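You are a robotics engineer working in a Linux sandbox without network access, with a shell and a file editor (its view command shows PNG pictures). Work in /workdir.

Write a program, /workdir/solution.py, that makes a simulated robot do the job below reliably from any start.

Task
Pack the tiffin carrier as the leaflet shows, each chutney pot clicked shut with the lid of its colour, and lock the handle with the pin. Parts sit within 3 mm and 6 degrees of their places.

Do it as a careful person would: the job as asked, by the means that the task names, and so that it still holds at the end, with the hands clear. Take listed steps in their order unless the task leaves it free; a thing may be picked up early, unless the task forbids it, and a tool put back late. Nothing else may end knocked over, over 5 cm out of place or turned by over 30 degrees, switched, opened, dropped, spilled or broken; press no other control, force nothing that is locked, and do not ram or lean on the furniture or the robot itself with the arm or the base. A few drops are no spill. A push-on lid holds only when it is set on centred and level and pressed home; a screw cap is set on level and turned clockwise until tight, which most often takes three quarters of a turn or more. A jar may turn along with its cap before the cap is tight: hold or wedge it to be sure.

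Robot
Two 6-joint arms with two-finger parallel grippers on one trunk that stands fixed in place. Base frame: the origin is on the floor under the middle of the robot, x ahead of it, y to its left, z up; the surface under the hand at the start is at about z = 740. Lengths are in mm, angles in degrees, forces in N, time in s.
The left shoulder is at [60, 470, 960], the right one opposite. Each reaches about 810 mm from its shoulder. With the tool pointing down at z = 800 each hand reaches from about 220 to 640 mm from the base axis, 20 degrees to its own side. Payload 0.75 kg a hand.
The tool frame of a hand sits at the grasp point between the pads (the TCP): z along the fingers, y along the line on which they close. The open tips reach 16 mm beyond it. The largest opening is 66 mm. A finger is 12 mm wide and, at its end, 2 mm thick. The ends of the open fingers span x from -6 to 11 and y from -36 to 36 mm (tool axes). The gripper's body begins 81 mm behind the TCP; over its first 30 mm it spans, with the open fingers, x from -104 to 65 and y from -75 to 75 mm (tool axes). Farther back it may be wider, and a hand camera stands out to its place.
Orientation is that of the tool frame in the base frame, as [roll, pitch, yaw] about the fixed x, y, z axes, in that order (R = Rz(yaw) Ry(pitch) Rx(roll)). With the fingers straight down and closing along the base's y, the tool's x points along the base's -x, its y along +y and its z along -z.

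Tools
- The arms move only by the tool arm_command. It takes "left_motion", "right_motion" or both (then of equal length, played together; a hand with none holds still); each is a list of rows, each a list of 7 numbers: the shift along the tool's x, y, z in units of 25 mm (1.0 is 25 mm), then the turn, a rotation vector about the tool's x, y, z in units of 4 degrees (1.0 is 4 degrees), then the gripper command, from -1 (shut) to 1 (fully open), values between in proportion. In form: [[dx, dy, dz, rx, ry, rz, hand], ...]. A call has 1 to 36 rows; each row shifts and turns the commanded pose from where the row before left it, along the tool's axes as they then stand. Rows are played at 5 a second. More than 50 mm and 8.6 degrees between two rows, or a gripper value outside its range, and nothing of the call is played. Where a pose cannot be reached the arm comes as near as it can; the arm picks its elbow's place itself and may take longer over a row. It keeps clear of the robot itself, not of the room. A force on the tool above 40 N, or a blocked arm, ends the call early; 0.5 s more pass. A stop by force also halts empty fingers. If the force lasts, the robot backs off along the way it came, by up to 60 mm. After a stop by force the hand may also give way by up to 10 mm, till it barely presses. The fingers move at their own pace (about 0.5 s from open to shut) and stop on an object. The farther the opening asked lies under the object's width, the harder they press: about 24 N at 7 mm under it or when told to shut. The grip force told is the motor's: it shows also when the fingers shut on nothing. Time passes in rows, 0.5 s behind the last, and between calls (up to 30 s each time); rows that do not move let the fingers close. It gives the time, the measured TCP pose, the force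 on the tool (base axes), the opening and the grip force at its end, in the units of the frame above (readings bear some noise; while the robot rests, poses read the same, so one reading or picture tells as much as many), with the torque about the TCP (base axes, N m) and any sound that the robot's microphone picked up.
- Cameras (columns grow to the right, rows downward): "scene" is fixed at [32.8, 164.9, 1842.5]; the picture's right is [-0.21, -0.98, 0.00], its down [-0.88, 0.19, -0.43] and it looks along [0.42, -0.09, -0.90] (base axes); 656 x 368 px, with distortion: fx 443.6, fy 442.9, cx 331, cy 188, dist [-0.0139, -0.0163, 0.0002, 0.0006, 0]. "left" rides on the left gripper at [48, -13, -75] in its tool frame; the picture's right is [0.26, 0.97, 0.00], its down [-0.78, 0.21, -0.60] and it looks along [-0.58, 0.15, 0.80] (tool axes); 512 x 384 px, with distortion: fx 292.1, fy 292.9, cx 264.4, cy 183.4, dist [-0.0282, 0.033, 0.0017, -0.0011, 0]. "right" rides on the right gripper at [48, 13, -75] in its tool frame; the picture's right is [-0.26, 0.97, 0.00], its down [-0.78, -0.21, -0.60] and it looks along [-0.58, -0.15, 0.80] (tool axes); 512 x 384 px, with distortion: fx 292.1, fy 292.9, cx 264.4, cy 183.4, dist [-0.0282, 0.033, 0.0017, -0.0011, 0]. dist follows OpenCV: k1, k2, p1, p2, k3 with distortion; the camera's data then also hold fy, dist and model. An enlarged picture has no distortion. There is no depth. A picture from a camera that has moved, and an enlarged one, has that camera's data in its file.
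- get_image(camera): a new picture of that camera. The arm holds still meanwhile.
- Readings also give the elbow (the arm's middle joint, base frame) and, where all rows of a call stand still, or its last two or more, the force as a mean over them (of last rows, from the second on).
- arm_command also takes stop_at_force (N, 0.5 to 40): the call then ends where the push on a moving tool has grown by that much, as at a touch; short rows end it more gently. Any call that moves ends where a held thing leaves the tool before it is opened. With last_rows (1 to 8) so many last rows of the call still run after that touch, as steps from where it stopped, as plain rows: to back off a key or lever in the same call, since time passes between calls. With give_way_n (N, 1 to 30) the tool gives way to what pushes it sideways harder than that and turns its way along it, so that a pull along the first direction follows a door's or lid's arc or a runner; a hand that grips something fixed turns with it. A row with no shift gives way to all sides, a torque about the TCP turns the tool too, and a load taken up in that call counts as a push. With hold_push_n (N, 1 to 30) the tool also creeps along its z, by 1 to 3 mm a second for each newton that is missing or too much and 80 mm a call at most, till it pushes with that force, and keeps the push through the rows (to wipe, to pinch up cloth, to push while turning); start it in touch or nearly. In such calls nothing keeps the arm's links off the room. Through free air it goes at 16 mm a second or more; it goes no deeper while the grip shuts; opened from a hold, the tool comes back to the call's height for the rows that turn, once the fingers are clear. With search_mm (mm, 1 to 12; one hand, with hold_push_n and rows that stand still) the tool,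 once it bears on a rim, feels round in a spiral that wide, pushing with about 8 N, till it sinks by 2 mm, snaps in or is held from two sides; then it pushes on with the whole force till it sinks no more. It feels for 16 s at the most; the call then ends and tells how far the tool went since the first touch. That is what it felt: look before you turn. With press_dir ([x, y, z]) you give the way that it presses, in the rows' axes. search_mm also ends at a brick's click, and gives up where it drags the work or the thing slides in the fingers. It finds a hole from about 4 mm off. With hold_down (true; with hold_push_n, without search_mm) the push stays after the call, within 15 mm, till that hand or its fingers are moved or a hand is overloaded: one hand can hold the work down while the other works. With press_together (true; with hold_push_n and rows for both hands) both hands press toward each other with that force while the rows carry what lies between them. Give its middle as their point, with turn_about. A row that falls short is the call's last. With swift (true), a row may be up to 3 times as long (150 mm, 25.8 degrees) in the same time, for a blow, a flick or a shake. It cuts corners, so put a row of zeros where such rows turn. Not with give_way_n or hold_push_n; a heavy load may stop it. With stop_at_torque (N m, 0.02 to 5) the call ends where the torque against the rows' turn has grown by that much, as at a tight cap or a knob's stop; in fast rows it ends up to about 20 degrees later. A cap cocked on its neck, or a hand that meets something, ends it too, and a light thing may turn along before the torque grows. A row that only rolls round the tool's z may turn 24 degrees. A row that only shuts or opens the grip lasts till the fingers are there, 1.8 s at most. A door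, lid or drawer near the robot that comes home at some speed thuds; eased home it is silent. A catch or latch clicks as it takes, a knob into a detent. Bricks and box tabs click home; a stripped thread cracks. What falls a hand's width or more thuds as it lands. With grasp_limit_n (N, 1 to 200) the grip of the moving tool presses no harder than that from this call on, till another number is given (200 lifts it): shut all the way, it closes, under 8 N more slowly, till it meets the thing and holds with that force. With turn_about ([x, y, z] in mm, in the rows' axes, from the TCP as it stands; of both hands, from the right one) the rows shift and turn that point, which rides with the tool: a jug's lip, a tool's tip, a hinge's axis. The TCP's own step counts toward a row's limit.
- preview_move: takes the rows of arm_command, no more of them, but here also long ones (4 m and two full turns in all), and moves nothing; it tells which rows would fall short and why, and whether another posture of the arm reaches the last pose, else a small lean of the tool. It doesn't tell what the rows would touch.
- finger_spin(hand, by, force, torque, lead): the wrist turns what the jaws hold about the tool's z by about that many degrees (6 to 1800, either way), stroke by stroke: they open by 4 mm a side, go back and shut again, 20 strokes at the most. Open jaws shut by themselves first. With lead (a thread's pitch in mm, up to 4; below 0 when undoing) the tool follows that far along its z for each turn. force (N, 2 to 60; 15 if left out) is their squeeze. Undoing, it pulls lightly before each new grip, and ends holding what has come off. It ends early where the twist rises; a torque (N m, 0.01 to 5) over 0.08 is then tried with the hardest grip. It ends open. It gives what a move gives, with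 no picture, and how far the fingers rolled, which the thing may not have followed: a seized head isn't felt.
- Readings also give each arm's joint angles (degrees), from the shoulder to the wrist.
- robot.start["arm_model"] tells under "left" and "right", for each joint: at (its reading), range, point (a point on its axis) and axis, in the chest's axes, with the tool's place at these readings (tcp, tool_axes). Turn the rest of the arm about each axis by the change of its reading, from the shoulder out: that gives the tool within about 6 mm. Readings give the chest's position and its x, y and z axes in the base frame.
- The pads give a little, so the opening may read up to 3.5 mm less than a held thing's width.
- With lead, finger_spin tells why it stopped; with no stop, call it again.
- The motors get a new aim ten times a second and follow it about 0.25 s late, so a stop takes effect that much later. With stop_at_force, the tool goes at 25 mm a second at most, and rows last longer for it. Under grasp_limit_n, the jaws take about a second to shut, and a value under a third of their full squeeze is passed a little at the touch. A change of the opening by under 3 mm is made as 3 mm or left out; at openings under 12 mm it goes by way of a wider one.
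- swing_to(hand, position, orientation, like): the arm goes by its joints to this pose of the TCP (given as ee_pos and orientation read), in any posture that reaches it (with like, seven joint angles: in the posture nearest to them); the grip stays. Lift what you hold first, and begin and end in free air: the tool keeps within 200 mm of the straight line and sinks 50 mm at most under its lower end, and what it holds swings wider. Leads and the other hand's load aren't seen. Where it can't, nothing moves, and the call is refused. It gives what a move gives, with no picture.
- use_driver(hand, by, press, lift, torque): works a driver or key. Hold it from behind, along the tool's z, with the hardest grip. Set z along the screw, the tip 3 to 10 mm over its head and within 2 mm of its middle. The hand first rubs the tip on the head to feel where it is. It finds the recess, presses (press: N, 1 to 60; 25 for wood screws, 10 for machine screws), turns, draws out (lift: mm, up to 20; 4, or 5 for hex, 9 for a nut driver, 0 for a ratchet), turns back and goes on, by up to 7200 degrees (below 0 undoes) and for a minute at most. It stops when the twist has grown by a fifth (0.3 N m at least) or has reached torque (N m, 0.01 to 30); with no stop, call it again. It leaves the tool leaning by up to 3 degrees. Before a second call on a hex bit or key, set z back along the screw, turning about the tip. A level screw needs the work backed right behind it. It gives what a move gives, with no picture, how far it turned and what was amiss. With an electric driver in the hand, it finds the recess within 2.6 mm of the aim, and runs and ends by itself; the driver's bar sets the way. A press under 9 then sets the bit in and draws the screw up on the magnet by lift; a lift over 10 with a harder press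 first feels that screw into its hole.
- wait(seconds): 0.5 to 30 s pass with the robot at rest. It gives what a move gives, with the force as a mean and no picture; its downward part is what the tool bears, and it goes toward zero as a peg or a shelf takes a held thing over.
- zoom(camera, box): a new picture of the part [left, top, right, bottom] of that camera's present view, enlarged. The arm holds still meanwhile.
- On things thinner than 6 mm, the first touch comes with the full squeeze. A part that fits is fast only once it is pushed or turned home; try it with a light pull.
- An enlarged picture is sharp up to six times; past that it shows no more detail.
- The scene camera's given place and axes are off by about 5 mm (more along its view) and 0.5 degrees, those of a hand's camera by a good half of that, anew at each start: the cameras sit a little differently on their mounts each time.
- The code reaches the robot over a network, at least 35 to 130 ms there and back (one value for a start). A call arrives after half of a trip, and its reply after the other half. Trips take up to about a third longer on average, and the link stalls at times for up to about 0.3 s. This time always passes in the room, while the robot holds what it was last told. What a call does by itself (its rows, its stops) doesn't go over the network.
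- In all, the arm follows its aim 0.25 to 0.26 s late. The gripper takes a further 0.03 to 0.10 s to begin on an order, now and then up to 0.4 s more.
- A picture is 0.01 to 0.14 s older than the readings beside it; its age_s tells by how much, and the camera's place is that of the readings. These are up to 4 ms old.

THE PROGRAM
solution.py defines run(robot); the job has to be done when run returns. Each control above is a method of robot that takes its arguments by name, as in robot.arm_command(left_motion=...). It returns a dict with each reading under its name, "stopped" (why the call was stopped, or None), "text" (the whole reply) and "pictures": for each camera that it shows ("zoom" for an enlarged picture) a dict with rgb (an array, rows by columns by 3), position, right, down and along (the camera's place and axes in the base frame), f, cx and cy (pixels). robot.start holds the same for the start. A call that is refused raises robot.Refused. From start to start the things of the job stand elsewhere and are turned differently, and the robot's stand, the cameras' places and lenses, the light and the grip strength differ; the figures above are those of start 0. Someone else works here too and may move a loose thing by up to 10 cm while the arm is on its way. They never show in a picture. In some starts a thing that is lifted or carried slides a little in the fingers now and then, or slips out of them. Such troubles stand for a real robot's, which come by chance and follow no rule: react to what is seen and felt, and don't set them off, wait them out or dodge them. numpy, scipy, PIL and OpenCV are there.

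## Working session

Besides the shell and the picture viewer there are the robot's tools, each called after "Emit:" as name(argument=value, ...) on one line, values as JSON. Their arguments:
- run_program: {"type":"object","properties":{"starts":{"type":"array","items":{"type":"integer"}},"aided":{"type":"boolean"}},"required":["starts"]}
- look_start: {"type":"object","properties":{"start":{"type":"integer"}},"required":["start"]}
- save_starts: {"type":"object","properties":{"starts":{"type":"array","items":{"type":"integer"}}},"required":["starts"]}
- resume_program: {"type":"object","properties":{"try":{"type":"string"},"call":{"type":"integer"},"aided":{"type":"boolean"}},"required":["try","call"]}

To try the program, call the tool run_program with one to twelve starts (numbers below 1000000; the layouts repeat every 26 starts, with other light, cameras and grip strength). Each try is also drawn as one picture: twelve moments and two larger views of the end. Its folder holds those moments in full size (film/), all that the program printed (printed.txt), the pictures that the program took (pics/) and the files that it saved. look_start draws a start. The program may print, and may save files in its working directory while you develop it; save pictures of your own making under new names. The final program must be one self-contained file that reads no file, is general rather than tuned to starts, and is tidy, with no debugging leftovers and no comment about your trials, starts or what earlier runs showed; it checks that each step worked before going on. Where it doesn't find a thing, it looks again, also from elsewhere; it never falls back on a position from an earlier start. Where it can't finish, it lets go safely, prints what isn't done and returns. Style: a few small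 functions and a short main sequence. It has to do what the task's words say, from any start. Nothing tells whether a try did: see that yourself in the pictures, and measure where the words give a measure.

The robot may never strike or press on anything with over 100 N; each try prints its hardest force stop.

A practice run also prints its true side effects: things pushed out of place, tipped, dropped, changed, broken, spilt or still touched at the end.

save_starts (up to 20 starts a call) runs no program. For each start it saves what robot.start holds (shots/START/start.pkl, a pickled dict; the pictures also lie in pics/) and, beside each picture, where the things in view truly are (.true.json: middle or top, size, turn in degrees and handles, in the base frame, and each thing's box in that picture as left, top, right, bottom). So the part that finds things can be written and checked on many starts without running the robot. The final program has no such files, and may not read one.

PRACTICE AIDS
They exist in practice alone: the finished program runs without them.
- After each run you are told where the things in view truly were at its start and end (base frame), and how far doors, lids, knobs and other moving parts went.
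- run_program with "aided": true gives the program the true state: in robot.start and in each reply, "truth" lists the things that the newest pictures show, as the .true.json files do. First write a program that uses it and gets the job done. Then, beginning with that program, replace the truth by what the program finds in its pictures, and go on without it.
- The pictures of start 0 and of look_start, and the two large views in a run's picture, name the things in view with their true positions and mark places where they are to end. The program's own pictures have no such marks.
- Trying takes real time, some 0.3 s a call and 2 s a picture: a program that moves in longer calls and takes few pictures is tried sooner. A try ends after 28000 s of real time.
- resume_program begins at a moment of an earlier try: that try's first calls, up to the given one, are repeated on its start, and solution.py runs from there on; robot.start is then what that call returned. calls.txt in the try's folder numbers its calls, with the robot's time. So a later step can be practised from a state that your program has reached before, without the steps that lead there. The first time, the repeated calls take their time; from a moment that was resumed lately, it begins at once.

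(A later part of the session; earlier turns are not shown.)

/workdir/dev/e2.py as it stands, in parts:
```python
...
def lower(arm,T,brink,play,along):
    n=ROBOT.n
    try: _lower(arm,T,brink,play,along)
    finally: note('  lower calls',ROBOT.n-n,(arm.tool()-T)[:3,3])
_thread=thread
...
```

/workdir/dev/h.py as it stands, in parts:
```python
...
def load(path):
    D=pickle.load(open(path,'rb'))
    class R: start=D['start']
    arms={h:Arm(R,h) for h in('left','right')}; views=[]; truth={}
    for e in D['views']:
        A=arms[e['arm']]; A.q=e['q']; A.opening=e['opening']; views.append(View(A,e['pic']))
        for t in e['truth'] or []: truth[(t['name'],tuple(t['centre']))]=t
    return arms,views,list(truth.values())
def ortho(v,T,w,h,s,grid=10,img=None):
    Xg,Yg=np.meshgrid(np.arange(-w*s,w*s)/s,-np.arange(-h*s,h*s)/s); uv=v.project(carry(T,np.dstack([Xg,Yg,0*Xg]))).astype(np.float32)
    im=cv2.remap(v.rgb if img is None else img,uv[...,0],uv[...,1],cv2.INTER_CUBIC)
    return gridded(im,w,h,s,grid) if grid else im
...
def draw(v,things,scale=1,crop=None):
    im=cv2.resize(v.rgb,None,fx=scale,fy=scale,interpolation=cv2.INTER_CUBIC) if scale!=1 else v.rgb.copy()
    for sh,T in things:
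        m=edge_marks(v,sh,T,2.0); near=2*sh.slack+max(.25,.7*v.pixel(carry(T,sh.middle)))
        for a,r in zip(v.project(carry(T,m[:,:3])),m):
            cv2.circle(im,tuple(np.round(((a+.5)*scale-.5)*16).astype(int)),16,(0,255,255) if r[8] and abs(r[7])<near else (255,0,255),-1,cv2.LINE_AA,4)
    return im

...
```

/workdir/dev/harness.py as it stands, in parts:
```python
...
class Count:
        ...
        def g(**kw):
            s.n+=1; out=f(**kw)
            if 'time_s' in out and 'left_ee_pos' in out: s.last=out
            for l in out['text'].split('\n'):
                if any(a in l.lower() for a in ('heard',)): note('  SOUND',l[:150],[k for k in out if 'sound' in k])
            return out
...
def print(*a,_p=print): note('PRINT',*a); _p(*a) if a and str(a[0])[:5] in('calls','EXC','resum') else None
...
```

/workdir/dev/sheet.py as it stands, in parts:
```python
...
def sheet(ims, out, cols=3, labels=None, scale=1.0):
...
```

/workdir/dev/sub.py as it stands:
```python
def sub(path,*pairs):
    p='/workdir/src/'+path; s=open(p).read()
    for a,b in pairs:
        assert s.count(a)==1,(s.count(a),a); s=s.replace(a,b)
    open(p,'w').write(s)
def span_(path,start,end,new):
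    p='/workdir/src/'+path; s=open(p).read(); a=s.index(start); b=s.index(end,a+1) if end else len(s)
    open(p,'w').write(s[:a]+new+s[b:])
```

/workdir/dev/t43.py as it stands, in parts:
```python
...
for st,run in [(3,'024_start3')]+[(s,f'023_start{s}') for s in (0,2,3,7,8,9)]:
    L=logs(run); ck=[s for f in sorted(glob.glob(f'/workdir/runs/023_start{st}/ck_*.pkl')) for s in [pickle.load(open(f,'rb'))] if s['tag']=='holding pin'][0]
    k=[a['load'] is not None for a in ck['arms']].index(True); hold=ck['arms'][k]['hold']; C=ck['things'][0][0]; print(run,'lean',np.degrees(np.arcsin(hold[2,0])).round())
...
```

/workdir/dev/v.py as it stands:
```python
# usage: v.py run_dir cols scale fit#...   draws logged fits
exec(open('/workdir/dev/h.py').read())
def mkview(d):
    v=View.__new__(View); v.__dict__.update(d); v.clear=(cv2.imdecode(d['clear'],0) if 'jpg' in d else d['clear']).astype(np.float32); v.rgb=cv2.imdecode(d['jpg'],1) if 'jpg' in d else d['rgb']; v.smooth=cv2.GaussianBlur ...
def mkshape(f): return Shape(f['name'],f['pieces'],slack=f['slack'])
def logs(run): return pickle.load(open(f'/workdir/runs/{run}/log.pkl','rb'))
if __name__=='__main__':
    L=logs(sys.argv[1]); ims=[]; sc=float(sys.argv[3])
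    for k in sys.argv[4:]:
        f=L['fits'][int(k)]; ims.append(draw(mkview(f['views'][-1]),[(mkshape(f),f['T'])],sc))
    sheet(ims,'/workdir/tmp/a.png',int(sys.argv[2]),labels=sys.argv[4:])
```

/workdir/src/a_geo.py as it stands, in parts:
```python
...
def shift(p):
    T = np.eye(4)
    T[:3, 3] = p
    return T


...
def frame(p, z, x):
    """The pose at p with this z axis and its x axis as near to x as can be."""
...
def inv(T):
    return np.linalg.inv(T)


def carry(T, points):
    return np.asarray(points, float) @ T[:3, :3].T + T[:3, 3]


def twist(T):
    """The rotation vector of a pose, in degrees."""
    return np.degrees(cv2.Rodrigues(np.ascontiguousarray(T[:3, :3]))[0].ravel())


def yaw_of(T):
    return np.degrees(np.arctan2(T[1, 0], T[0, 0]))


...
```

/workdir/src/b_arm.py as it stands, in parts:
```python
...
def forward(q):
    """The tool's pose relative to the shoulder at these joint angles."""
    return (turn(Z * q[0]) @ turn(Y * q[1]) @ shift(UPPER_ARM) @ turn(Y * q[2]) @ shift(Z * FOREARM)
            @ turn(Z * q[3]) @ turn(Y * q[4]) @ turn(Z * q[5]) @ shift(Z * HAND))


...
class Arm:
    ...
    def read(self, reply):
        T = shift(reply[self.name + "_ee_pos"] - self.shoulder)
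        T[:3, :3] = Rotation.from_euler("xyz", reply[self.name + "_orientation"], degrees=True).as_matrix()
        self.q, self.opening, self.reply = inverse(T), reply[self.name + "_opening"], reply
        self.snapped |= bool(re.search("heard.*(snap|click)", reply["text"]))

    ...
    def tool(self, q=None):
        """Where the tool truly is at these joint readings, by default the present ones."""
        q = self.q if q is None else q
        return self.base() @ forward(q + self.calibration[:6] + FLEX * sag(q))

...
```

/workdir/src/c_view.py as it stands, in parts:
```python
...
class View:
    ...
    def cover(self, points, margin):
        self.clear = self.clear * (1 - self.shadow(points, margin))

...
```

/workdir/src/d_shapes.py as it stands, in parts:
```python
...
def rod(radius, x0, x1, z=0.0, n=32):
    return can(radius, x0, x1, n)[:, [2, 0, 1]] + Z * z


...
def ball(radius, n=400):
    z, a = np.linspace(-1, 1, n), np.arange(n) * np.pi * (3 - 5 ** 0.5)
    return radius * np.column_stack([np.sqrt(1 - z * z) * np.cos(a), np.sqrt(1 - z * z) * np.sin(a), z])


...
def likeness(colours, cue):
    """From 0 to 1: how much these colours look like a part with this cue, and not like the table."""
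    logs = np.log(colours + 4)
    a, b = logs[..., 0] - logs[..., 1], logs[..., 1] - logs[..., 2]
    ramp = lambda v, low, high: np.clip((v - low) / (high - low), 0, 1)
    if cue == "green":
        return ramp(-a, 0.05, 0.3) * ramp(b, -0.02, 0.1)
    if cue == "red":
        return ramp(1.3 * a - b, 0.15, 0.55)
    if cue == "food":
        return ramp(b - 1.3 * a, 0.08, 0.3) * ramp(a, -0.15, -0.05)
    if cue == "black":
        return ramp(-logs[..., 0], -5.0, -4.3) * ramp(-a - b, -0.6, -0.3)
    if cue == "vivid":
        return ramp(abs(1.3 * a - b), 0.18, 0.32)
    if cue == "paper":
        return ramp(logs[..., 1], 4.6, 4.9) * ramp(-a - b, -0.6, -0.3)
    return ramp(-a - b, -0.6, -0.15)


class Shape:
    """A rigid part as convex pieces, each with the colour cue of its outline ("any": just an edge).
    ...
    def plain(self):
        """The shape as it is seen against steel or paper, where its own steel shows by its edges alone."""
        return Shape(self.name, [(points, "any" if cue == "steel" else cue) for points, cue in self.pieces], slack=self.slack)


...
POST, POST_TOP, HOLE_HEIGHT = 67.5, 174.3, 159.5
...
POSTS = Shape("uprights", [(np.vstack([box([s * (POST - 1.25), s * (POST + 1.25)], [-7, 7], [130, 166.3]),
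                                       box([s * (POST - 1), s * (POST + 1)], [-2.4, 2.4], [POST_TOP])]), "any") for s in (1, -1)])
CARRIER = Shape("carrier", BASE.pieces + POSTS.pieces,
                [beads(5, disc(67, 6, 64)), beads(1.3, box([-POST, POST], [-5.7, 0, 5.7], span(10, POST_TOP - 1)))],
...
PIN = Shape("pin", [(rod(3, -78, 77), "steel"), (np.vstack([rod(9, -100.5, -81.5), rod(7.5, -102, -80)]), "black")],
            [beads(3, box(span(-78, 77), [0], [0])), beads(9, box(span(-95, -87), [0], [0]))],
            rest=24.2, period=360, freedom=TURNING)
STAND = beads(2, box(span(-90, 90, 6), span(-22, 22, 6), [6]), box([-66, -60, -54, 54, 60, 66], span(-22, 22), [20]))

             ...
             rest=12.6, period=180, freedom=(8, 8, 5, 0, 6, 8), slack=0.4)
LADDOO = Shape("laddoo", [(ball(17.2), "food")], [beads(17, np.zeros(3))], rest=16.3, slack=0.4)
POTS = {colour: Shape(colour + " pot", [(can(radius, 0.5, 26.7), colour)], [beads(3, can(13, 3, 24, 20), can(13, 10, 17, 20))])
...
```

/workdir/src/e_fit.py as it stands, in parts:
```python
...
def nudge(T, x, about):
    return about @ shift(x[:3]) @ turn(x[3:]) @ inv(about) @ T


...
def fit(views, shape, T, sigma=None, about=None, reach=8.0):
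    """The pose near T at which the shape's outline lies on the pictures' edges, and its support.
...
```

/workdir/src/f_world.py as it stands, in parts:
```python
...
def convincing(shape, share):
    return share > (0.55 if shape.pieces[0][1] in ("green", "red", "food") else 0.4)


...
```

View /workdir/tmp/a.png

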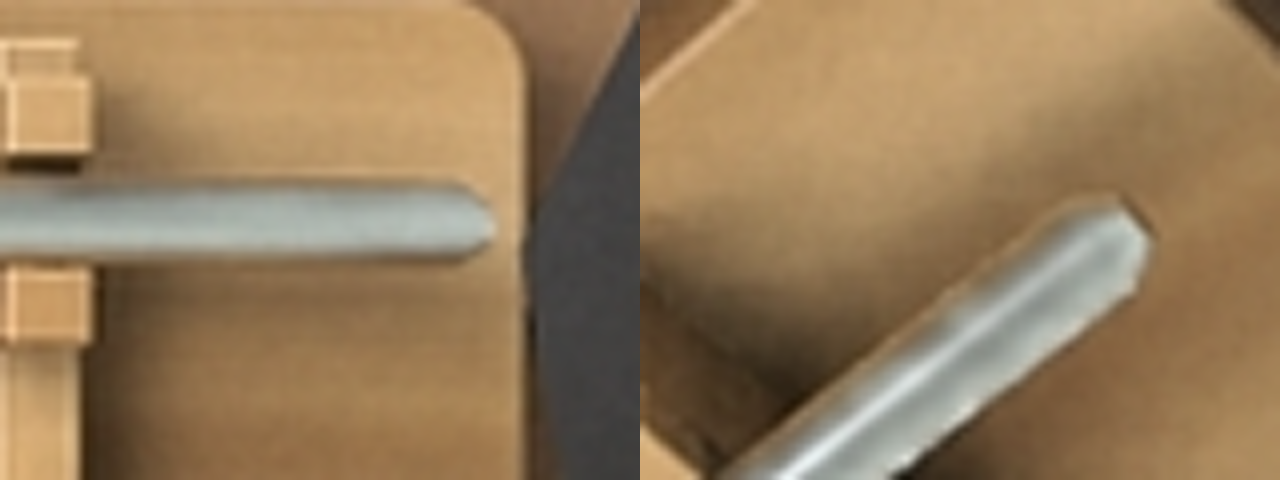

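```bash
cd /workdir && cat > dev/t46.py <<'E'
exec(open('/workdir/dev/v.py').read().split('\nif __name__')[0])
L=logs('024_start3'); ims=[]
for k in (0,2):
    s=L['snaps'][k]; v=mkview(s['views'][1]); C=s['C']
    for sx in (-68.75,66.25):
        ims.append(cv2.convertScaleAbs(ortho(v,C@shift([sx,0,HOLE_HEIGHT])@frame([0,0,0],-X,-Y),14,18,14,2),None,1.8,-170))
sheet(ims,'/workdir/tmp/a.png',4)
E
python3 dev/t46.py
```

```text
(no output)
```

View /workdir/tmp/a.png

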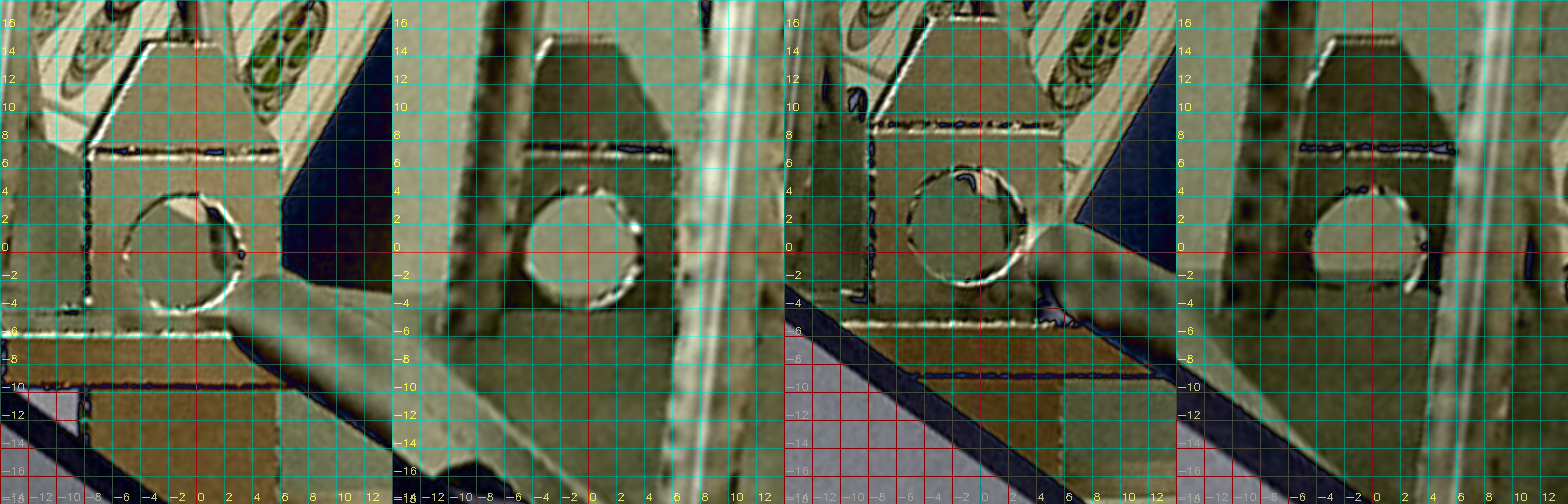

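```bash
cd /workdir && mkdir -p bak/v6 && cp src/*.py bak/v6/ && cat > tmp/p.py <<'E'
import sys; sys.path.insert(0,'dev')
from sub import *
sub('src/d_shapes.py',
('''    if cue == "black":''','''    if cue == "warm":
        return ramp(a + b, 0.35, 0.85)
    if cue == "black":'''),
('''        """The shape as it is seen against steel or paper, where its own steel shows by its edges alone."""
        return Shape(self.name, [(points, "any" if cue == "steel" else cue) for points, cue in self.pieces], slack=self.slack)''',
'''        """The shape as it is seen against steel: food shows by any warm hue, and steel by its edges alone."""
        cues = {"steel": "any", "food": "warm"}
        return Shape(self.name, [(points, cues.get(cue, cue)) for points, cue in self.pieces], slack=self.slack)'''),
('''CARRIER = Shape(''','''HOLES = Shape("holes", POSTS.pieces + [(rod(4.3, s * POST - 1.25, s * POST - 1.2, HOLE_HEIGHT), "any") for s in (1, -1)])
CARRIER = Shape('''),
('''STAND = beads''','''TIP = Shape("tip", [(np.vstack([rod(3, 62, 77), rod(1.6, 79, 80)]), "any")], slack=0.05)
STAND = beads'''),
('''(ball(17.2), "food")''','''(ball(17.0), "food")'''))
sub('src/f_world.py',('''("green", "red", "food") else''','''("green", "red", "food", "warm") else'''))
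E
python3 tmp/p.py; cat > dev/t47.py <<'E'
exec(open('/workdir/dev/v.py').read().split('\nif __name__')[0])
L=logs('024_start3'); ims=[]
for s in L['snaps'][:7]:
    v=mkview(s['views'][1]); tool=v.tool; pads=tool@shift([2,0,14]); kept=s['P']; t=time.time()
    opts=[fit([v],TIP,nudge(kept,np.array([0,0,0,0,p,0]),pads),[0,0,0,0,0.3,0.6],pads,reach=1.5) for p in np.arange(-6,6.1,0.5)]
    T,sh=max(opts,key=lambda p:p[1]); tip=lambda T:carry(inv(kept)@T,[80,0,0])-[80,0,0]
    v2=copy.copy(v); v2.cover(carry(T,PIN.corners),1.0)
    C,sc=fit([v2],HOLES,s['C'],[.7,1.5,1,0,0,.5],reach=2.2)
    print(s['tag'],tip(T),round(sh,2),np.array([x[1] for x in opts]).round(1),'|',(inv(s['C'])@C)[:3,3],twist(inv(s['C'])@C),round(sc,2),round(time.time()-t,1))
    ims.append(draw(v,[(TIP,T),(HOLES,C)],2)[200:700,350:800])
sheet(ims,'/workdir/tmp/a.png',4)
E
python3 dev/t47.py
```

```text
Traceback (most recent call last):
  File "/workdir/tmp/p.py", line 3, in <module>
    sub('src/d_shapes.py',
    ~~~^^^^^^^^^^^^^^^^^^^
  File "/workdir/dev/sub.py", line 2, in sub
    p='/workdir/src/'+path; s=open(p).read()
                              ~~~~^^^
FileNotFoundError: [Errno 2] No such file or directory: '/workdir/src/src/d_shapes.py'
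Traceback (most recent call last):
  File "/workdir/dev/t47.py", line 5, in <module>
    opts=[fit([v],TIP,nudge(kept,np.array([0,0,0,0,p,0]),pads),[0,0,0,0,0.3,0.6],pads,reach=1.5) for p in np.arange(-6,6.1,0.5)]
                  ^^^
NameError: name 'TIP' is not defined. Did you mean: 'TIN'?
```

View /workdir/tmp/a.png

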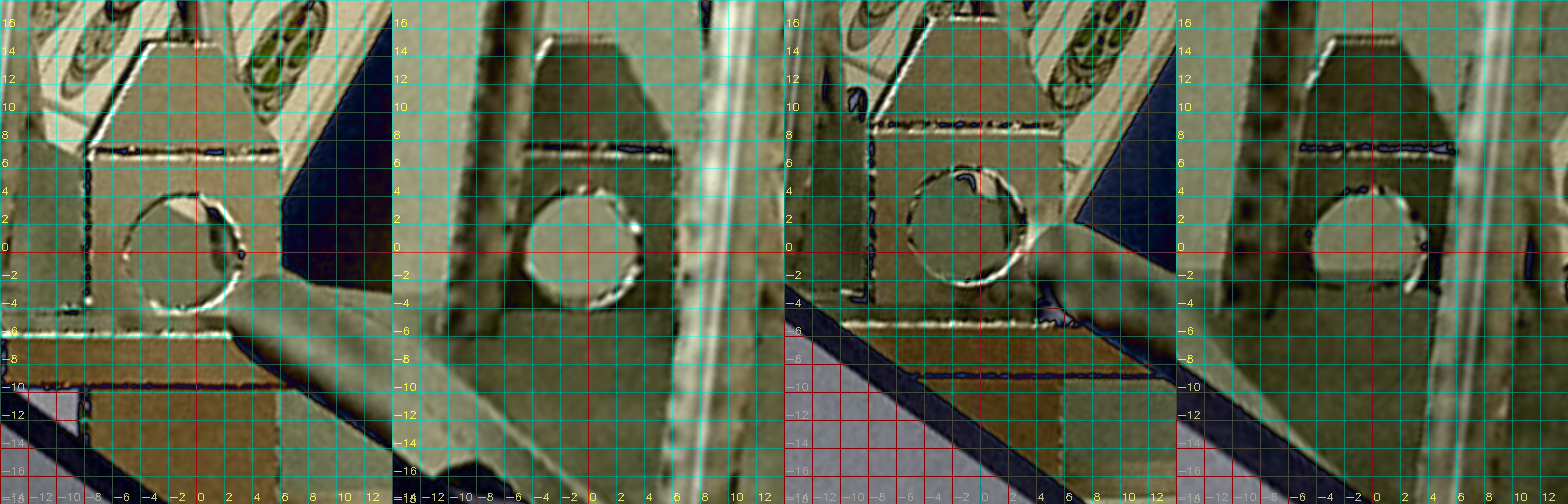

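```bash
cd /workdir && sed -i "s#'src/#'#g" tmp/p.py && python3 tmp/p.py && python3 dev/t47.py
```

```text
far [-0.04  0.25  1.03] 0.6 [0.2 0.2 0.3 0.3 0.4 0.2 0.5 0.5 0.4 0.4 0.4 0.6 0.6 0.3 0.4 0.4 0.3 0.2 0.4 0.5 0.2 0.5 0.4 0.4 0.3] | [0.12 0.51 0.02] [ 0.    0.   -0.02] 0.77 0.1
start0 [ -0.03  -0.33 -13.3 ] 0.7 [0.3 0.3 0.2 0.2 0.3 0.4 0.3 0.1 0.3 0.4 0.4 0.4 0.3 0.7 0.4 0.3 0.5 0.3 0.4 0.5 0.4 0.7 0.3 0.5 0.4] | [ 0.03  0.4  -0.11] [ 0.    0.   -0.01] 0.76 0.1
in0 [ 0.09 -0.28 -9.09] 0.71 [0.4 0.3 0.3 0.3 0.2 0.2 0.3 0.3 0.3 0.3 0.3 0.5 0.5 0.5 0.6 0.6 0.5 0.5 0.7 0.4 0.6 0.4 0.2 0.3 0.2] | [0.11 0.06 0.08] [ 0.    0.   -0.04] 0.53 0.1
start3.5 [-0.33  0.46  6.02] 0.65 [0.5 0.5 0.5 0.5 0.6 0.6 0.5 0.5 0.6 0.5 0.5 0.4 0.5 0.6 0.6 0.5 0.4 0.5 0.4 0.4 0.4 0.3 0.1 0.2 0.2] | [ 0.03  0.37 -0.36] [0.   0.   0.03] 0.68 0.1
in3.5 [-0.69  0.1  10.26] 0.75 [0.3 0.4 0.3 0.2 0.5 0.8 0.6 0.5 0.3 0.5 0.4 0.5 0.4 0.5 0.6 0.6 0.4 0.4 0.5 0.4 0.3 0.2 0.4 0.3 0.3] | [-0.01  0.39 -0.21] [0.   0.   0.12] 0.62 0.1
start0 [-0.32  0.74  5.91] 0.74 [0.2 0.3 0.2 0.4 0.5 0.6 0.6 0.5 0.7 0.6 0.6 0.5 0.5 0.6 0.7 0.7 0.4 0.4 0.4 0.3 0.4 0.3 0.4 0.3 0.3] | [ 0.03  0.43 -0.14] [0.   0.   0.06] 0.76 0.1
in0 [-0.    0.37  0.04] 0.7 [0.3 0.6 0.2 0.6 0.5 0.4 0.5 0.5 0.6 0.6 0.7 0.6 0.7 0.6 0.6 0.5 0.7 0.6 0.3 0.2 0.3 0.4 0.3 0.4 0.4] | [-0.04  0.3  -0.22] [ 0.    0.   -0.01] 0.48 0.1
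```

View /workdir/tmp/a.png

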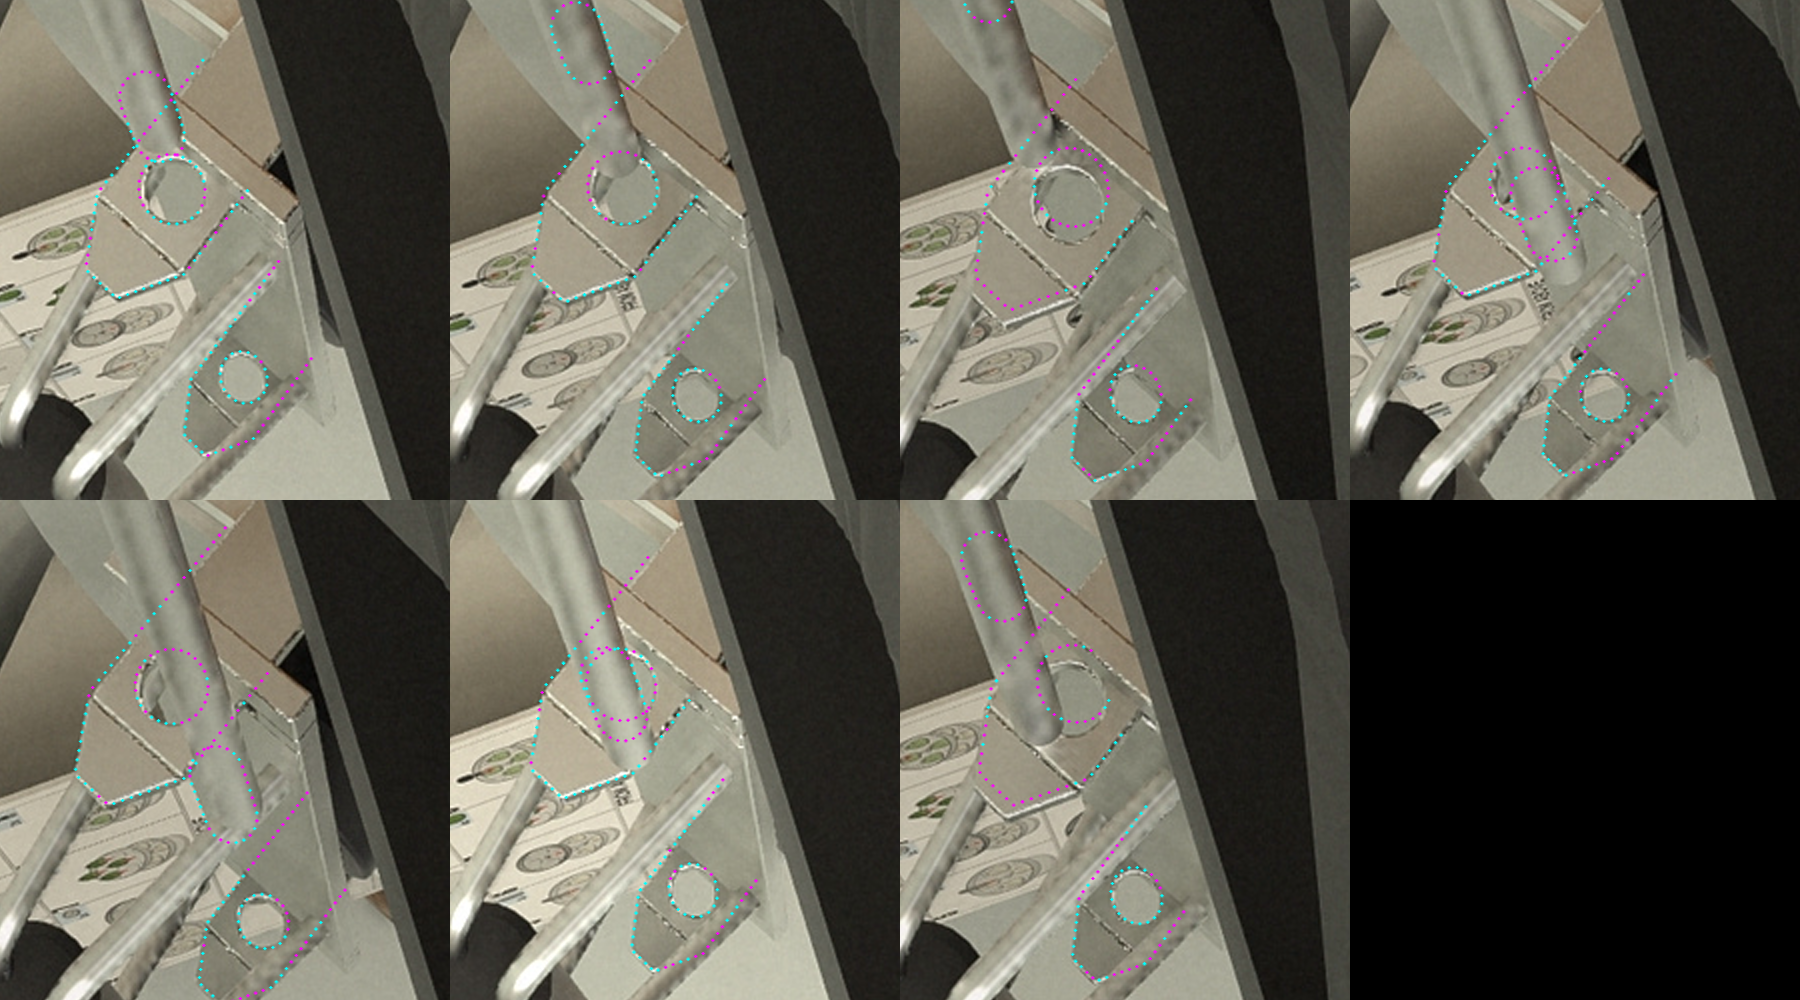

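```bash
cd /workdir && cat > dev/t48.py <<'E'
exec(open('/workdir/dev/v.py').read().split('\nif __name__')[0])
import re
ims=[];lb=[]
for r in sorted(glob.glob('/workdir/runs/023_*')):
    L=logs(r.split('/')[-1])
    for l in L['notes']:
        m=re.match(r'\[(\d+)\] SEEN (.* tin|tiffin lid).*\[\(\[(.*?)\]',l)
        if not m: continue
        F=[f for f in L['fits'] if f['n']==int(m[1])]; U=[f for f in F if f['name']=='uprights']
        if not U: continue
        f=U[-1]; v=mkview(f['views'][0]); tin=[g for g in F if g['name']==m[2]][-1]['T']; C=f['T0']
        fits=[fit([v],HOLES,C@shift(X*dx),[1,1.5,0,0,0,.7],reach=2.2) for dx in (-3,-1.5,0,1.5,3)]
        T,s=max(fits,key=lambda p:p[1]); o=lambda T:(inv(T)@tin)[:2,3].round(1); sg=1 if abs((yaw_of(C)%360)-yaw_of(C)%180)<1 else -1
        print(r[-2:],m[2][:6],'truth',np.array(eval(m[3]))[:2]*sg,'old',o(f['T']),round(f['share'],2),'new',o(T),round(s,2),[(float(o(T)[0]),round(float(s),2)) for T,s in fits])
        if len(ims)<6 and r[-1] in '03' and 'rib' not in m[2]: ims.append(draw(v,[(HOLES,T)],1.3)); lb.append(r[-1]+m[2])
sheet(ims,'/workdir/tmp/a.png',3,labels=lb)
E
python3 dev/t48.py
```

```text
t0 ribbed truth [1. 1.] old [ 0.  -0.9] 0.42 new [ 1.  -0.8] 0.46 [(3.3, 0.3), (1.0, 0.46), (-0.3, 0.42), (-1.5, 0.41), (-2.2, 0.44)]
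t0 three- truth [1. 0.] old [ 0.1 -0.9] 0.57 new [-2.7 -1.6] 0.62 [(3.4, 0.59), (0.7, 0.55), (0.6, 0.55), (-2.1, 0.4), (-2.7, 0.62)]
t0 quarte truth [3. 2.] old [0.1 0.6] 0.42 new [1.4 1.7] 0.89 [(1.6, 0.76), (1.4, 0.89), (0.7, 0.52), (-1.5, 0.77), (-3.4, 0.43)]
t0 tiffin truth [4. 1.] old [-0.   0.6] 0.63 new [3.2 0.8] 0.78 [(3.2, 0.78), (1.1, 0.59), (-0.2, 0.68), (-0.3, 0.73), (-2.5, 0.46)]
12 ribbed truth [ 1. -0.] old [ 0.  -0.1] 0.47 new [ 1.8 -0.1] 0.76 [(1.9, 0.68), (1.8, 0.76), (0.5, 0.57), (-1.7, 0.51), (-2.9, 0.51)]
12 three- truth [ 1. -0.] old [-0.   0.5] 0.54 new [-1.2  0.6] 0.75 [(2.3, 0.63), (1.4, 0.72), (-1.2, 0.75), (-1.3, 0.72), (-3.4, 0.64)]
t2 ribbed truth [-1. -1.] old [-0.1  0. ] 0.62 new [-2.7 -0.3] 0.59 [(3.4, 0.38), (1.5, 0.49), (0.3, 0.56), (-1.3, 0.46), (-2.7, 0.59)]
t2 three- truth [-0. -0.] old [0.1 0.4] 0.73 new [0.6 0.3] 0.73 [(3.2, 0.48), (0.9, 0.72), (0.6, 0.73), (-2.0, 0.65), (-2.4, 0.61)]
t2 quarte truth [3. 0.] old [ 0.  -0.1] 0.47 new [2.8 0.5] 0.87 [(2.8, 0.87), (2.2, 0.67), (-0.2, 0.6), (-0.7, 0.56), (-3.5, 0.6)]
t2 tiffin truth [-0. -0.] old [0.  0.2] 1.0 new [-0.1  0.1] 0.78 [(2.6, 0.71), (1.0, 0.63), (-0.1, 0.78), (-2.1, 0.66), (-2.5, 0.63)]
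t3 ribbed truth [-0. -1.] old [0. 0.] 0.7 new [1.7 0. ] 0.71 [(1.8, 0.66), (1.7, 0.71), (0.4, 0.64), (-1.4, 0.62), (-2.8, 0.64)]
t3 three- truth [0. 0.] old [0.  0.2] 0.59 new [1.1 0.1] 0.74 [(3.6, 0.47), (1.1, 0.74), (0.3, 0.64), (-2.5, 0.57), (-2.7, 0.63)]
t3 quarte truth [2. 1.] old [0.1 1.2] 0.83 new [1.3 1.2] 0.83 [(3.6, 0.62), (1.3, 0.83), (0.4, 0.67), (-2.8, 0.69), (-3.0, 0.73)]
t3 tiffin truth [2. 0.] old [0.  0.3] 0.56 new [1.5 0.2] 0.78 [(2.9, 0.64), (1.5, 0.78), (-0.8, 0.62), (-1.2, 0.64), (-2.9, 0.61)]
t6 ribbed truth [ 1. -0.] old [0.1 0.6] 0.51 new [2.1 0.7] 0.64 [(2.1, 0.64), (1.2, 0.61), (0.3, 0.55), (-1.8, 0.42), (-3.0, 0.43)]
t6 three- truth [2. 1.] old [0.1 0.2] 0.45 new [-0.9  0.8] 0.68 [(2.8, 0.57), (1.7, 0.56), (-0.4, 0.53), (-0.9, 0.68), (-3.3, 0.34)]
t6 quarte truth [3. 1.] old [0.1 1.2] 0.68 new [0.9 1.2] 0.79 [(2.8, 0.55), (0.9, 0.79), (0.6, 0.72), (-1.9, 0.65), (-2.5, 0.58)]
t7 ribbed truth [-1. -1.] old [-0.1  0.6] 0.72 new [0.2 0.6] 0.78 [(3.2, 0.38), (0.2, 0.78), (0.2, 0.78), (-1.2, 0.6), (-2.8, 0.65)]
t7 three- truth [0. 0.] old [0.2 0. ] 0.65 new [ 0.5 -0. ] 0.71 [(3.4, 0.46), (0.5, 0.71), (0.4, 0.66), (-2.0, 0.64), (-2.5, 0.66)]
t7 quarte truth [-1. -1.] old [0.  0.1] 0.38 new [-1.1  0.3] 0.8 [(2.5, 0.64), (1.3, 0.51), (-1.1, 0.8), (-1.7, 0.76), (-2.1, 0.79)]
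t7 tiffin truth [-1.  0.] old [ 0.  -0.1] 0.65 new [-3.7 -0.2] 0.68 [(3.0, 0.48), (0.9, 0.66), (-1.0, 0.66), (-1.4, 0.64), (-3.7, 0.68)]
t8 ribbed truth [-1. -0.] old [-0.   0.8] 0.53 new [-0.1  0.8] 0.65 [(3.1, 0.34), (0.8, 0.5), (-0.1, 0.65), (-1.1, 0.63), (-3.2, 0.59)]
t8 three- truth [0. 0.] old [0.1 0.2] 0.63 new [0.2 0.2] 0.69 [(3.5, 0.47), (1.0, 0.65), (0.2, 0.69), (-1.0, 0.49), (-2.9, 0.59)]
t8 quarte truth [-0.  1.] old [0.1 1.4] 0.61 new [-0.1  1.2] 0.66 [(2.2, 0.63), (2.0, 0.64), (-0.1, 0.66), (-1.1, 0.65), (-3.8, 0.63)]
t8 tiffin truth [0. 0.] old [0.1 0.3] 0.79 new [1.2 0.1] 0.79 [(2.5, 0.71), (1.2, 0.79), (0.5, 0.74), (-2.2, 0.69), (-2.4, 0.67)]
t9 ribbed truth [1. 0.] old [-0.  -0.5] 0.36 new [1.9 1. ] 0.66 [(2.2, 0.62), (1.9, 0.66), (0.1, 0.34), (-1.1, 0.33), (-3.1, 0.17)]
t9 three- truth [0. 0.] old [-0.   0.5] 0.59 new [1.4 1. ] 0.68 [(2.9, 0.45), (1.4, 0.68), (0.1, 0.54), (-1.6, 0.62), (-1.9, 0.63)]
t9 quarte truth [1. 0.] old [-0.   0.2] 0.58 new [1.5 0.2] 0.83 [(2.5, 0.72), (1.5, 0.83), (-0.4, 0.62), (-1.4, 0.78), (-1.8, 0.73)]
t9 tiffin truth [2. 0.] old [ 0.  -0.5] 0.73 new [ 2.2 -0.1] 0.81 [(2.5, 0.78), (2.2, 0.81), (-0.3, 0.68), (-2.0, 0.65), (-2.2, 0.63)]
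```

View /workdir/tmp/a.png

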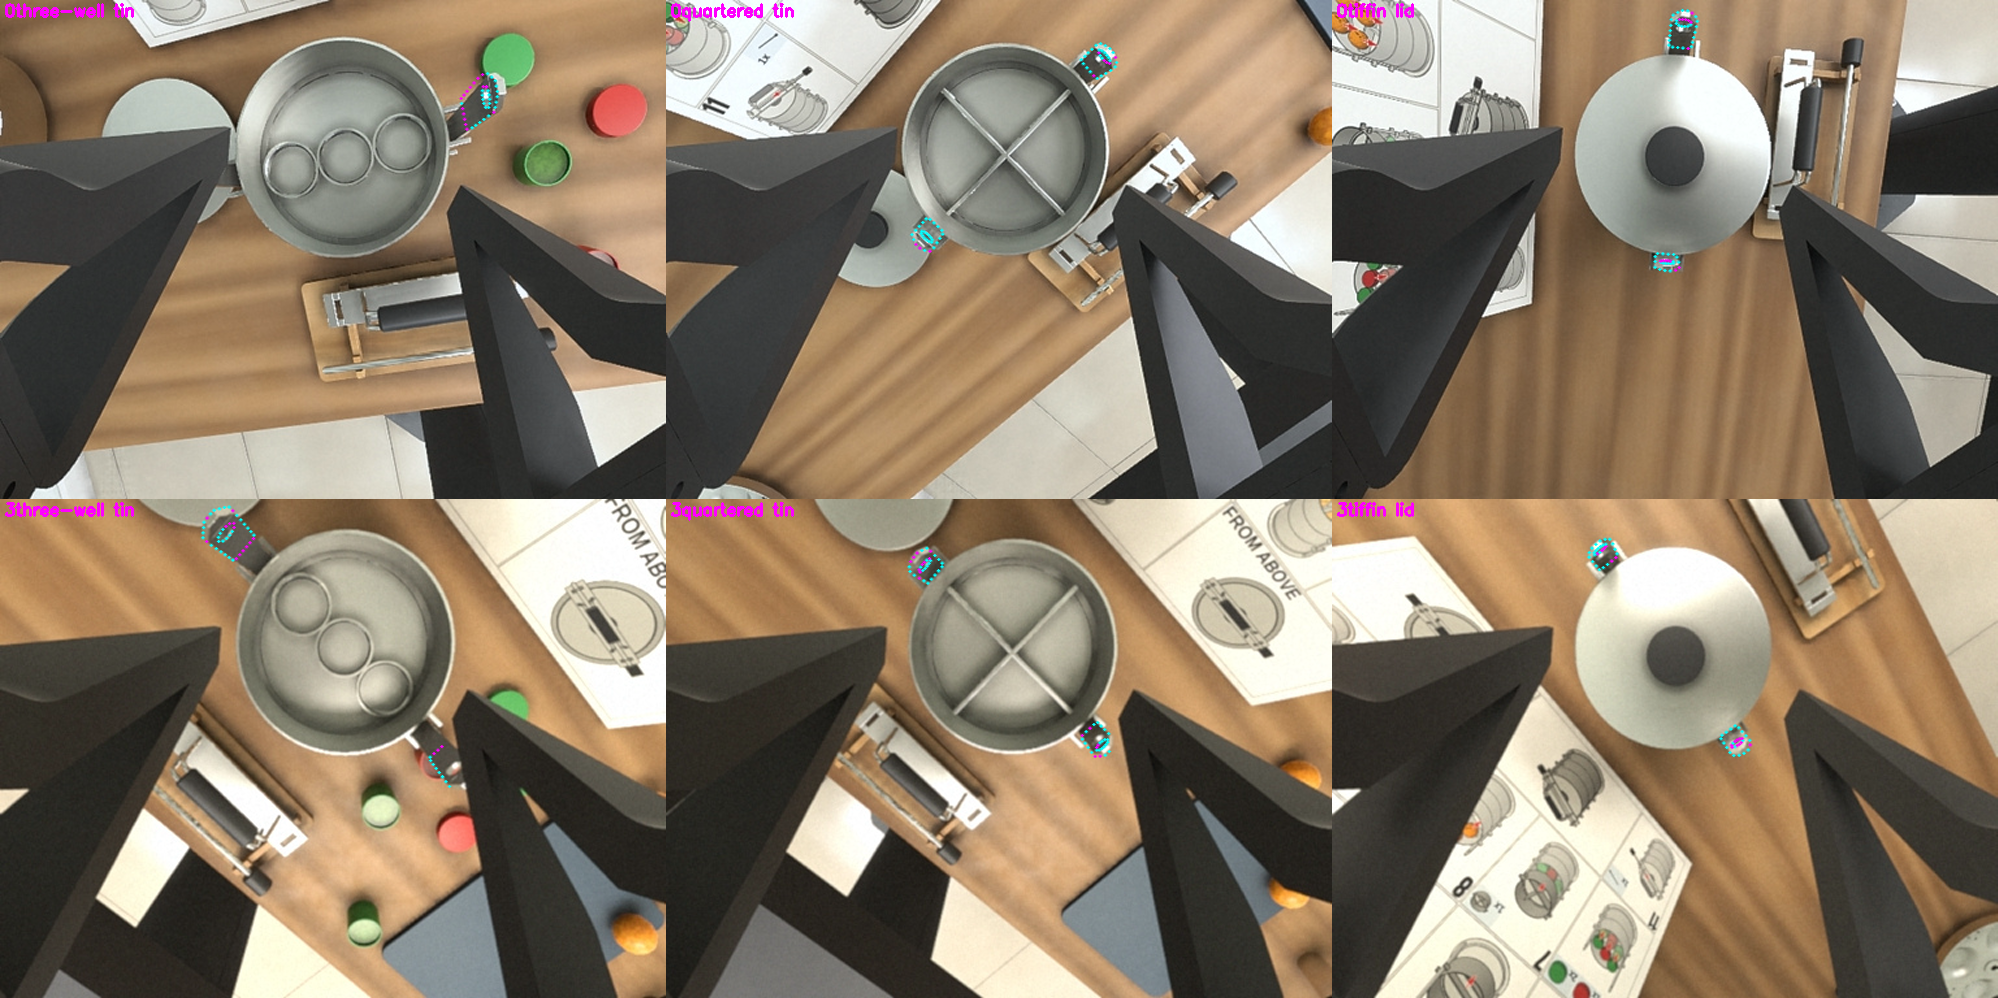

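```bash
cd /workdir && cat > dev/t49.py <<'E'
exec(open('/workdir/dev/v.py').read().split('\nif __name__')[0])
import re
for r in sorted(glob.glob('/workdir/runs/023_*')):
    L=logs(r.split('/')[-1]); last=None
    cks=[pickle.load(open(f,'rb')) for f in sorted(glob.glob(r+'/ck_*.pkl'))]
    for l in L['notes']:
        if 'lower calls' in l: last=l
        if 'nearer' in l and '0. 0. 0' not in l: print('   ',l)
        m=re.match(r'\[(\d+)\] SEEN (.* tin|tiffin lid|handle) (\[.*?\]).*\[\(\[(.*?)\]',l)
        if not m: continue
        ck=[c for c in cks if c['call']<int(m[1])][-1]; C=ck['things'][0][0]; d=np.array(list(map(float,re.findall(r'-?\d+\.\d*',last.split('[')[-1])))); a=ck['arms'][0]
        g=(inv(C)@(C@inv(a['hold'])))[:3,3]; n=int(last[1:last.index(']')]); mv=[x for x in L['moves'] if x['n']<=n][-1]; g=(inv(C)@(shift([60,470,960])@forward(mv['q'])))[:2,3]
        print(r[-2:],m[2][:6],'yaw',round(yaw_of(C)),'grip at',g.round(),'calls',last.split()[3],'miss',(C[:3,:3].T@d).round(1),'seen',m[3],'truth',m[4])
E
python3 dev/t49.py
```

```text
    [96]   nearer [-19.6  19.6   0. ]
t0 ribbed yaw 90 grip at [ 0. 55.] calls 8 miss [1.  0.8 0. ] seen [0.  0.  0.3] truth 1.0, 1.0, 30.0
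t0 three- yaw 92 grip at [-8. 55.] calls 4 miss [ 0.4 -0.2 -1.2] seen [ 0.1 -0.9 -0.4] truth 1.0, 0.0, 72.0
t0 quarte yaw 91 grip at [-3. 55.] calls 4 miss [ 1.5 -0.4 -0.6] seen [0.  0.  0.2] truth 3.0, 2.0, 114.0
t0 tiffin yaw 90 grip at [-4. -3.] calls 2 miss [ 0.2  0.2 -1.8] seen [-0.   0.6 -1.8] truth 4.0, 1.0, 141.0
t0 handle yaw 90 grip at [-10.   0.] calls 35 miss [-2.6 -0.3 -1.2] seen [-1.8 -0.7 -1.5] truth 1.0, 0.0, 177.0
    [97]   nearer [-2.8 -2.8  0. ]
12 ribbed yaw 94 grip at [ 2. 60.] calls 9 miss [-1.   0.7  0.7] seen [-0.  -0.   0.7] truth 1.0, -0.0, 30.0
12 three- yaw 94 grip at [ 2. 59.] calls 7 miss [0.3 0.2 1.9] seen [0.  0.  0.6] truth 1.0, -0.0, 72.0
    [164]   nearer [-2.8 -2.8  0. ]
t2 ribbed yaw 88 grip at [-5. 60.] calls 8 miss [-0.4  0.4  3.1] seen [-0.1  0.   0.5] truth -1.0, -1.0, 30.0
t2 three- yaw 87 grip at [-2. 61.] calls 8 miss [ 0.2  1.3 -0.7] seen [0.1 0.4 0.4] truth -0.0, -0.0, 72.0
t2 quarte yaw 88 grip at [-1. 60.] calls 5 miss [ 0.2  0.9 -0.6] seen [0.  0.  0.1] truth 3.0, 0.0, 114.0
t2 tiffin yaw 87 grip at [-2.  5.] calls 5 miss [-0.9 -0.5 -0.7] seen [0.  0.2 0.2] truth -0.0, -0.0, 141.0
t2 handle yaw 87 grip at [-1.  3.] calls 4 miss [ 0.3  0.2 -0.5] seen [ 0.7  0.7 -0.9] truth 1.0, 1.0, 177.0
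t3 ribbed yaw 93 grip at [-4. 61.] calls 7 miss [-0.4 -1.4 57.2] seen [0.  0.  0.9] truth -0.0, -1.0, 30.0
t3 three- yaw 93 grip at [-6. 61.] calls 4 miss [ 0.   0.3 -0.4] seen [0.  0.2 0.2] truth 0.0, 0.0, 72.0
t3 quarte yaw 90 grip at [-5. 61.] calls 9 miss [ 0.6 -0.1 -2.1] seen [ 0.1  1.2 -0.2] truth 2.0, 1.0, 114.0
t3 tiffin yaw 90 grip at [-6. -3.] calls 5 miss [ 0.2 -0.  -1.5] seen [ 0.   0.3 -0.5] truth 2.0, 0.0, 142.0
t3 handle yaw 90 grip at [-11.   6.] calls 45 miss [-3.   1.8 -1.8] seen [-1.   0.5 -1. ] truth 1.0, 0.0, 177.0
    [94]   nearer [-2.8 -2.8  0. ]
t6 ribbed yaw 91 grip at [-10.  58.] calls 6 miss [ 0.6  0.9 -0.9] seen [0.  0.  0.2] truth 1.0, -0.0, 30.0
t6 three- yaw 91 grip at [-11.  57.] calls 7 miss [ 1.2  0.6 -0.6] seen [-0.   0.  -0.2] truth 2.0, 1.0, 72.0
t6 quarte yaw 92 grip at [ 10. -61.] calls 5 miss [ 2.3 -0.4 -1.4] seen [0.1 1.2 0.7] truth 3.0, 1.0, 114.0
    [94]   nearer [-2.8 -2.8  0. ]
t7 ribbed yaw 92 grip at [-6. 58.] calls 6 miss [-0.6  0.   0.5] seen [-0.1  0.6  0.8] truth -1.0, -1.0, 30.0
t7 three- yaw 91 grip at [-6. 59.] calls 6 miss [ 0.2  0.9 -1.1] seen [0.2 0.  0.7] truth 0.0, 0.0, 72.0
t7 quarte yaw 92 grip at [-5. 56.] calls 6 miss [-0.6 -0.4 -1.1] seen [ 0.  -0.   0.1] truth -1.0, -1.0, 114.0
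t7 tiffin yaw 92 grip at [ 0. -5.] calls 5 miss [-0.2  0.  -0.7] seen [ 0.  -0.1 -0.3] truth -1.0, 0.0, 141.0
t7 handle yaw 92 grip at [-6.  1.] calls 3 miss [ 0.5  0.2 -1.7] seen [ 1.8  0.6 -1. ] truth 1.0, 1.0, 177.0
    [99]   nearer [-2.8 -2.8  0. ]
t8 ribbed yaw 86 grip at [-3. 61.] calls 10 miss [-0.5 -0.2 -0.6] seen [0.  0.  0.7] truth -1.0, -0.0, 30.0
t8 three- yaw 86 grip at [-3. 62.] calls 5 miss [ 0.7  0.7 -0.3] seen [0.1 0.2 0.6] truth 0.0, 0.0, 72.0
t8 quarte yaw 86 grip at [ -3. -58.] calls 5 miss [ 0.1 -0.4 -0.8] seen [ 0.1  1.4 -0.3] truth -0.0, 1.0, 114.0
t8 tiffin yaw 86 grip at [-3. -2.] calls 2 miss [ 0.3 -0.5 -0.8] seen [ 0.1  0.3 -0.5] truth 0.0, 0.0, 141.0
t8 handle yaw 86 grip at [-4.  6.] calls 4 miss [ 0.2  1.  -3.2] seen [-0.1  1.1  0.3] truth 1.0, 1.0, 177.0
    [127]   nearer [-2.8 -2.8  0. ]
t9 ribbed yaw 85 grip at [-4. 62.] calls 6 miss [-1.6  1.8  0.8] seen [0.  0.  0.2] truth 1.0, 0.0, 30.0
t9 three- yaw 85 grip at [-3. 62.] calls 6 miss [-0.6  0.7 -0.1] seen [-0.   0.5  0.8] truth 0.0, 0.0, 72.0
t9 quarte yaw 85 grip at [-1. 61.] calls 6 miss [ 0.1  0.4 -2.1] seen [-0.   0.2  0.4] truth 1.0, 0.0, 114.0
t9 tiffin yaw 85 grip at [6. 4.] calls 6 miss [ 0.9  0.2 -1.2] seen [ 0.  -0.5 -0.4] truth 2.0, 0.0, 142.0
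t9 handle yaw 85 grip at [-4.  4.] calls 29 miss [-2.6 -0.2 -0.1] seen [ 0.2 -0.2 -2.5] truth -0.0, 1.0, 177.0
```

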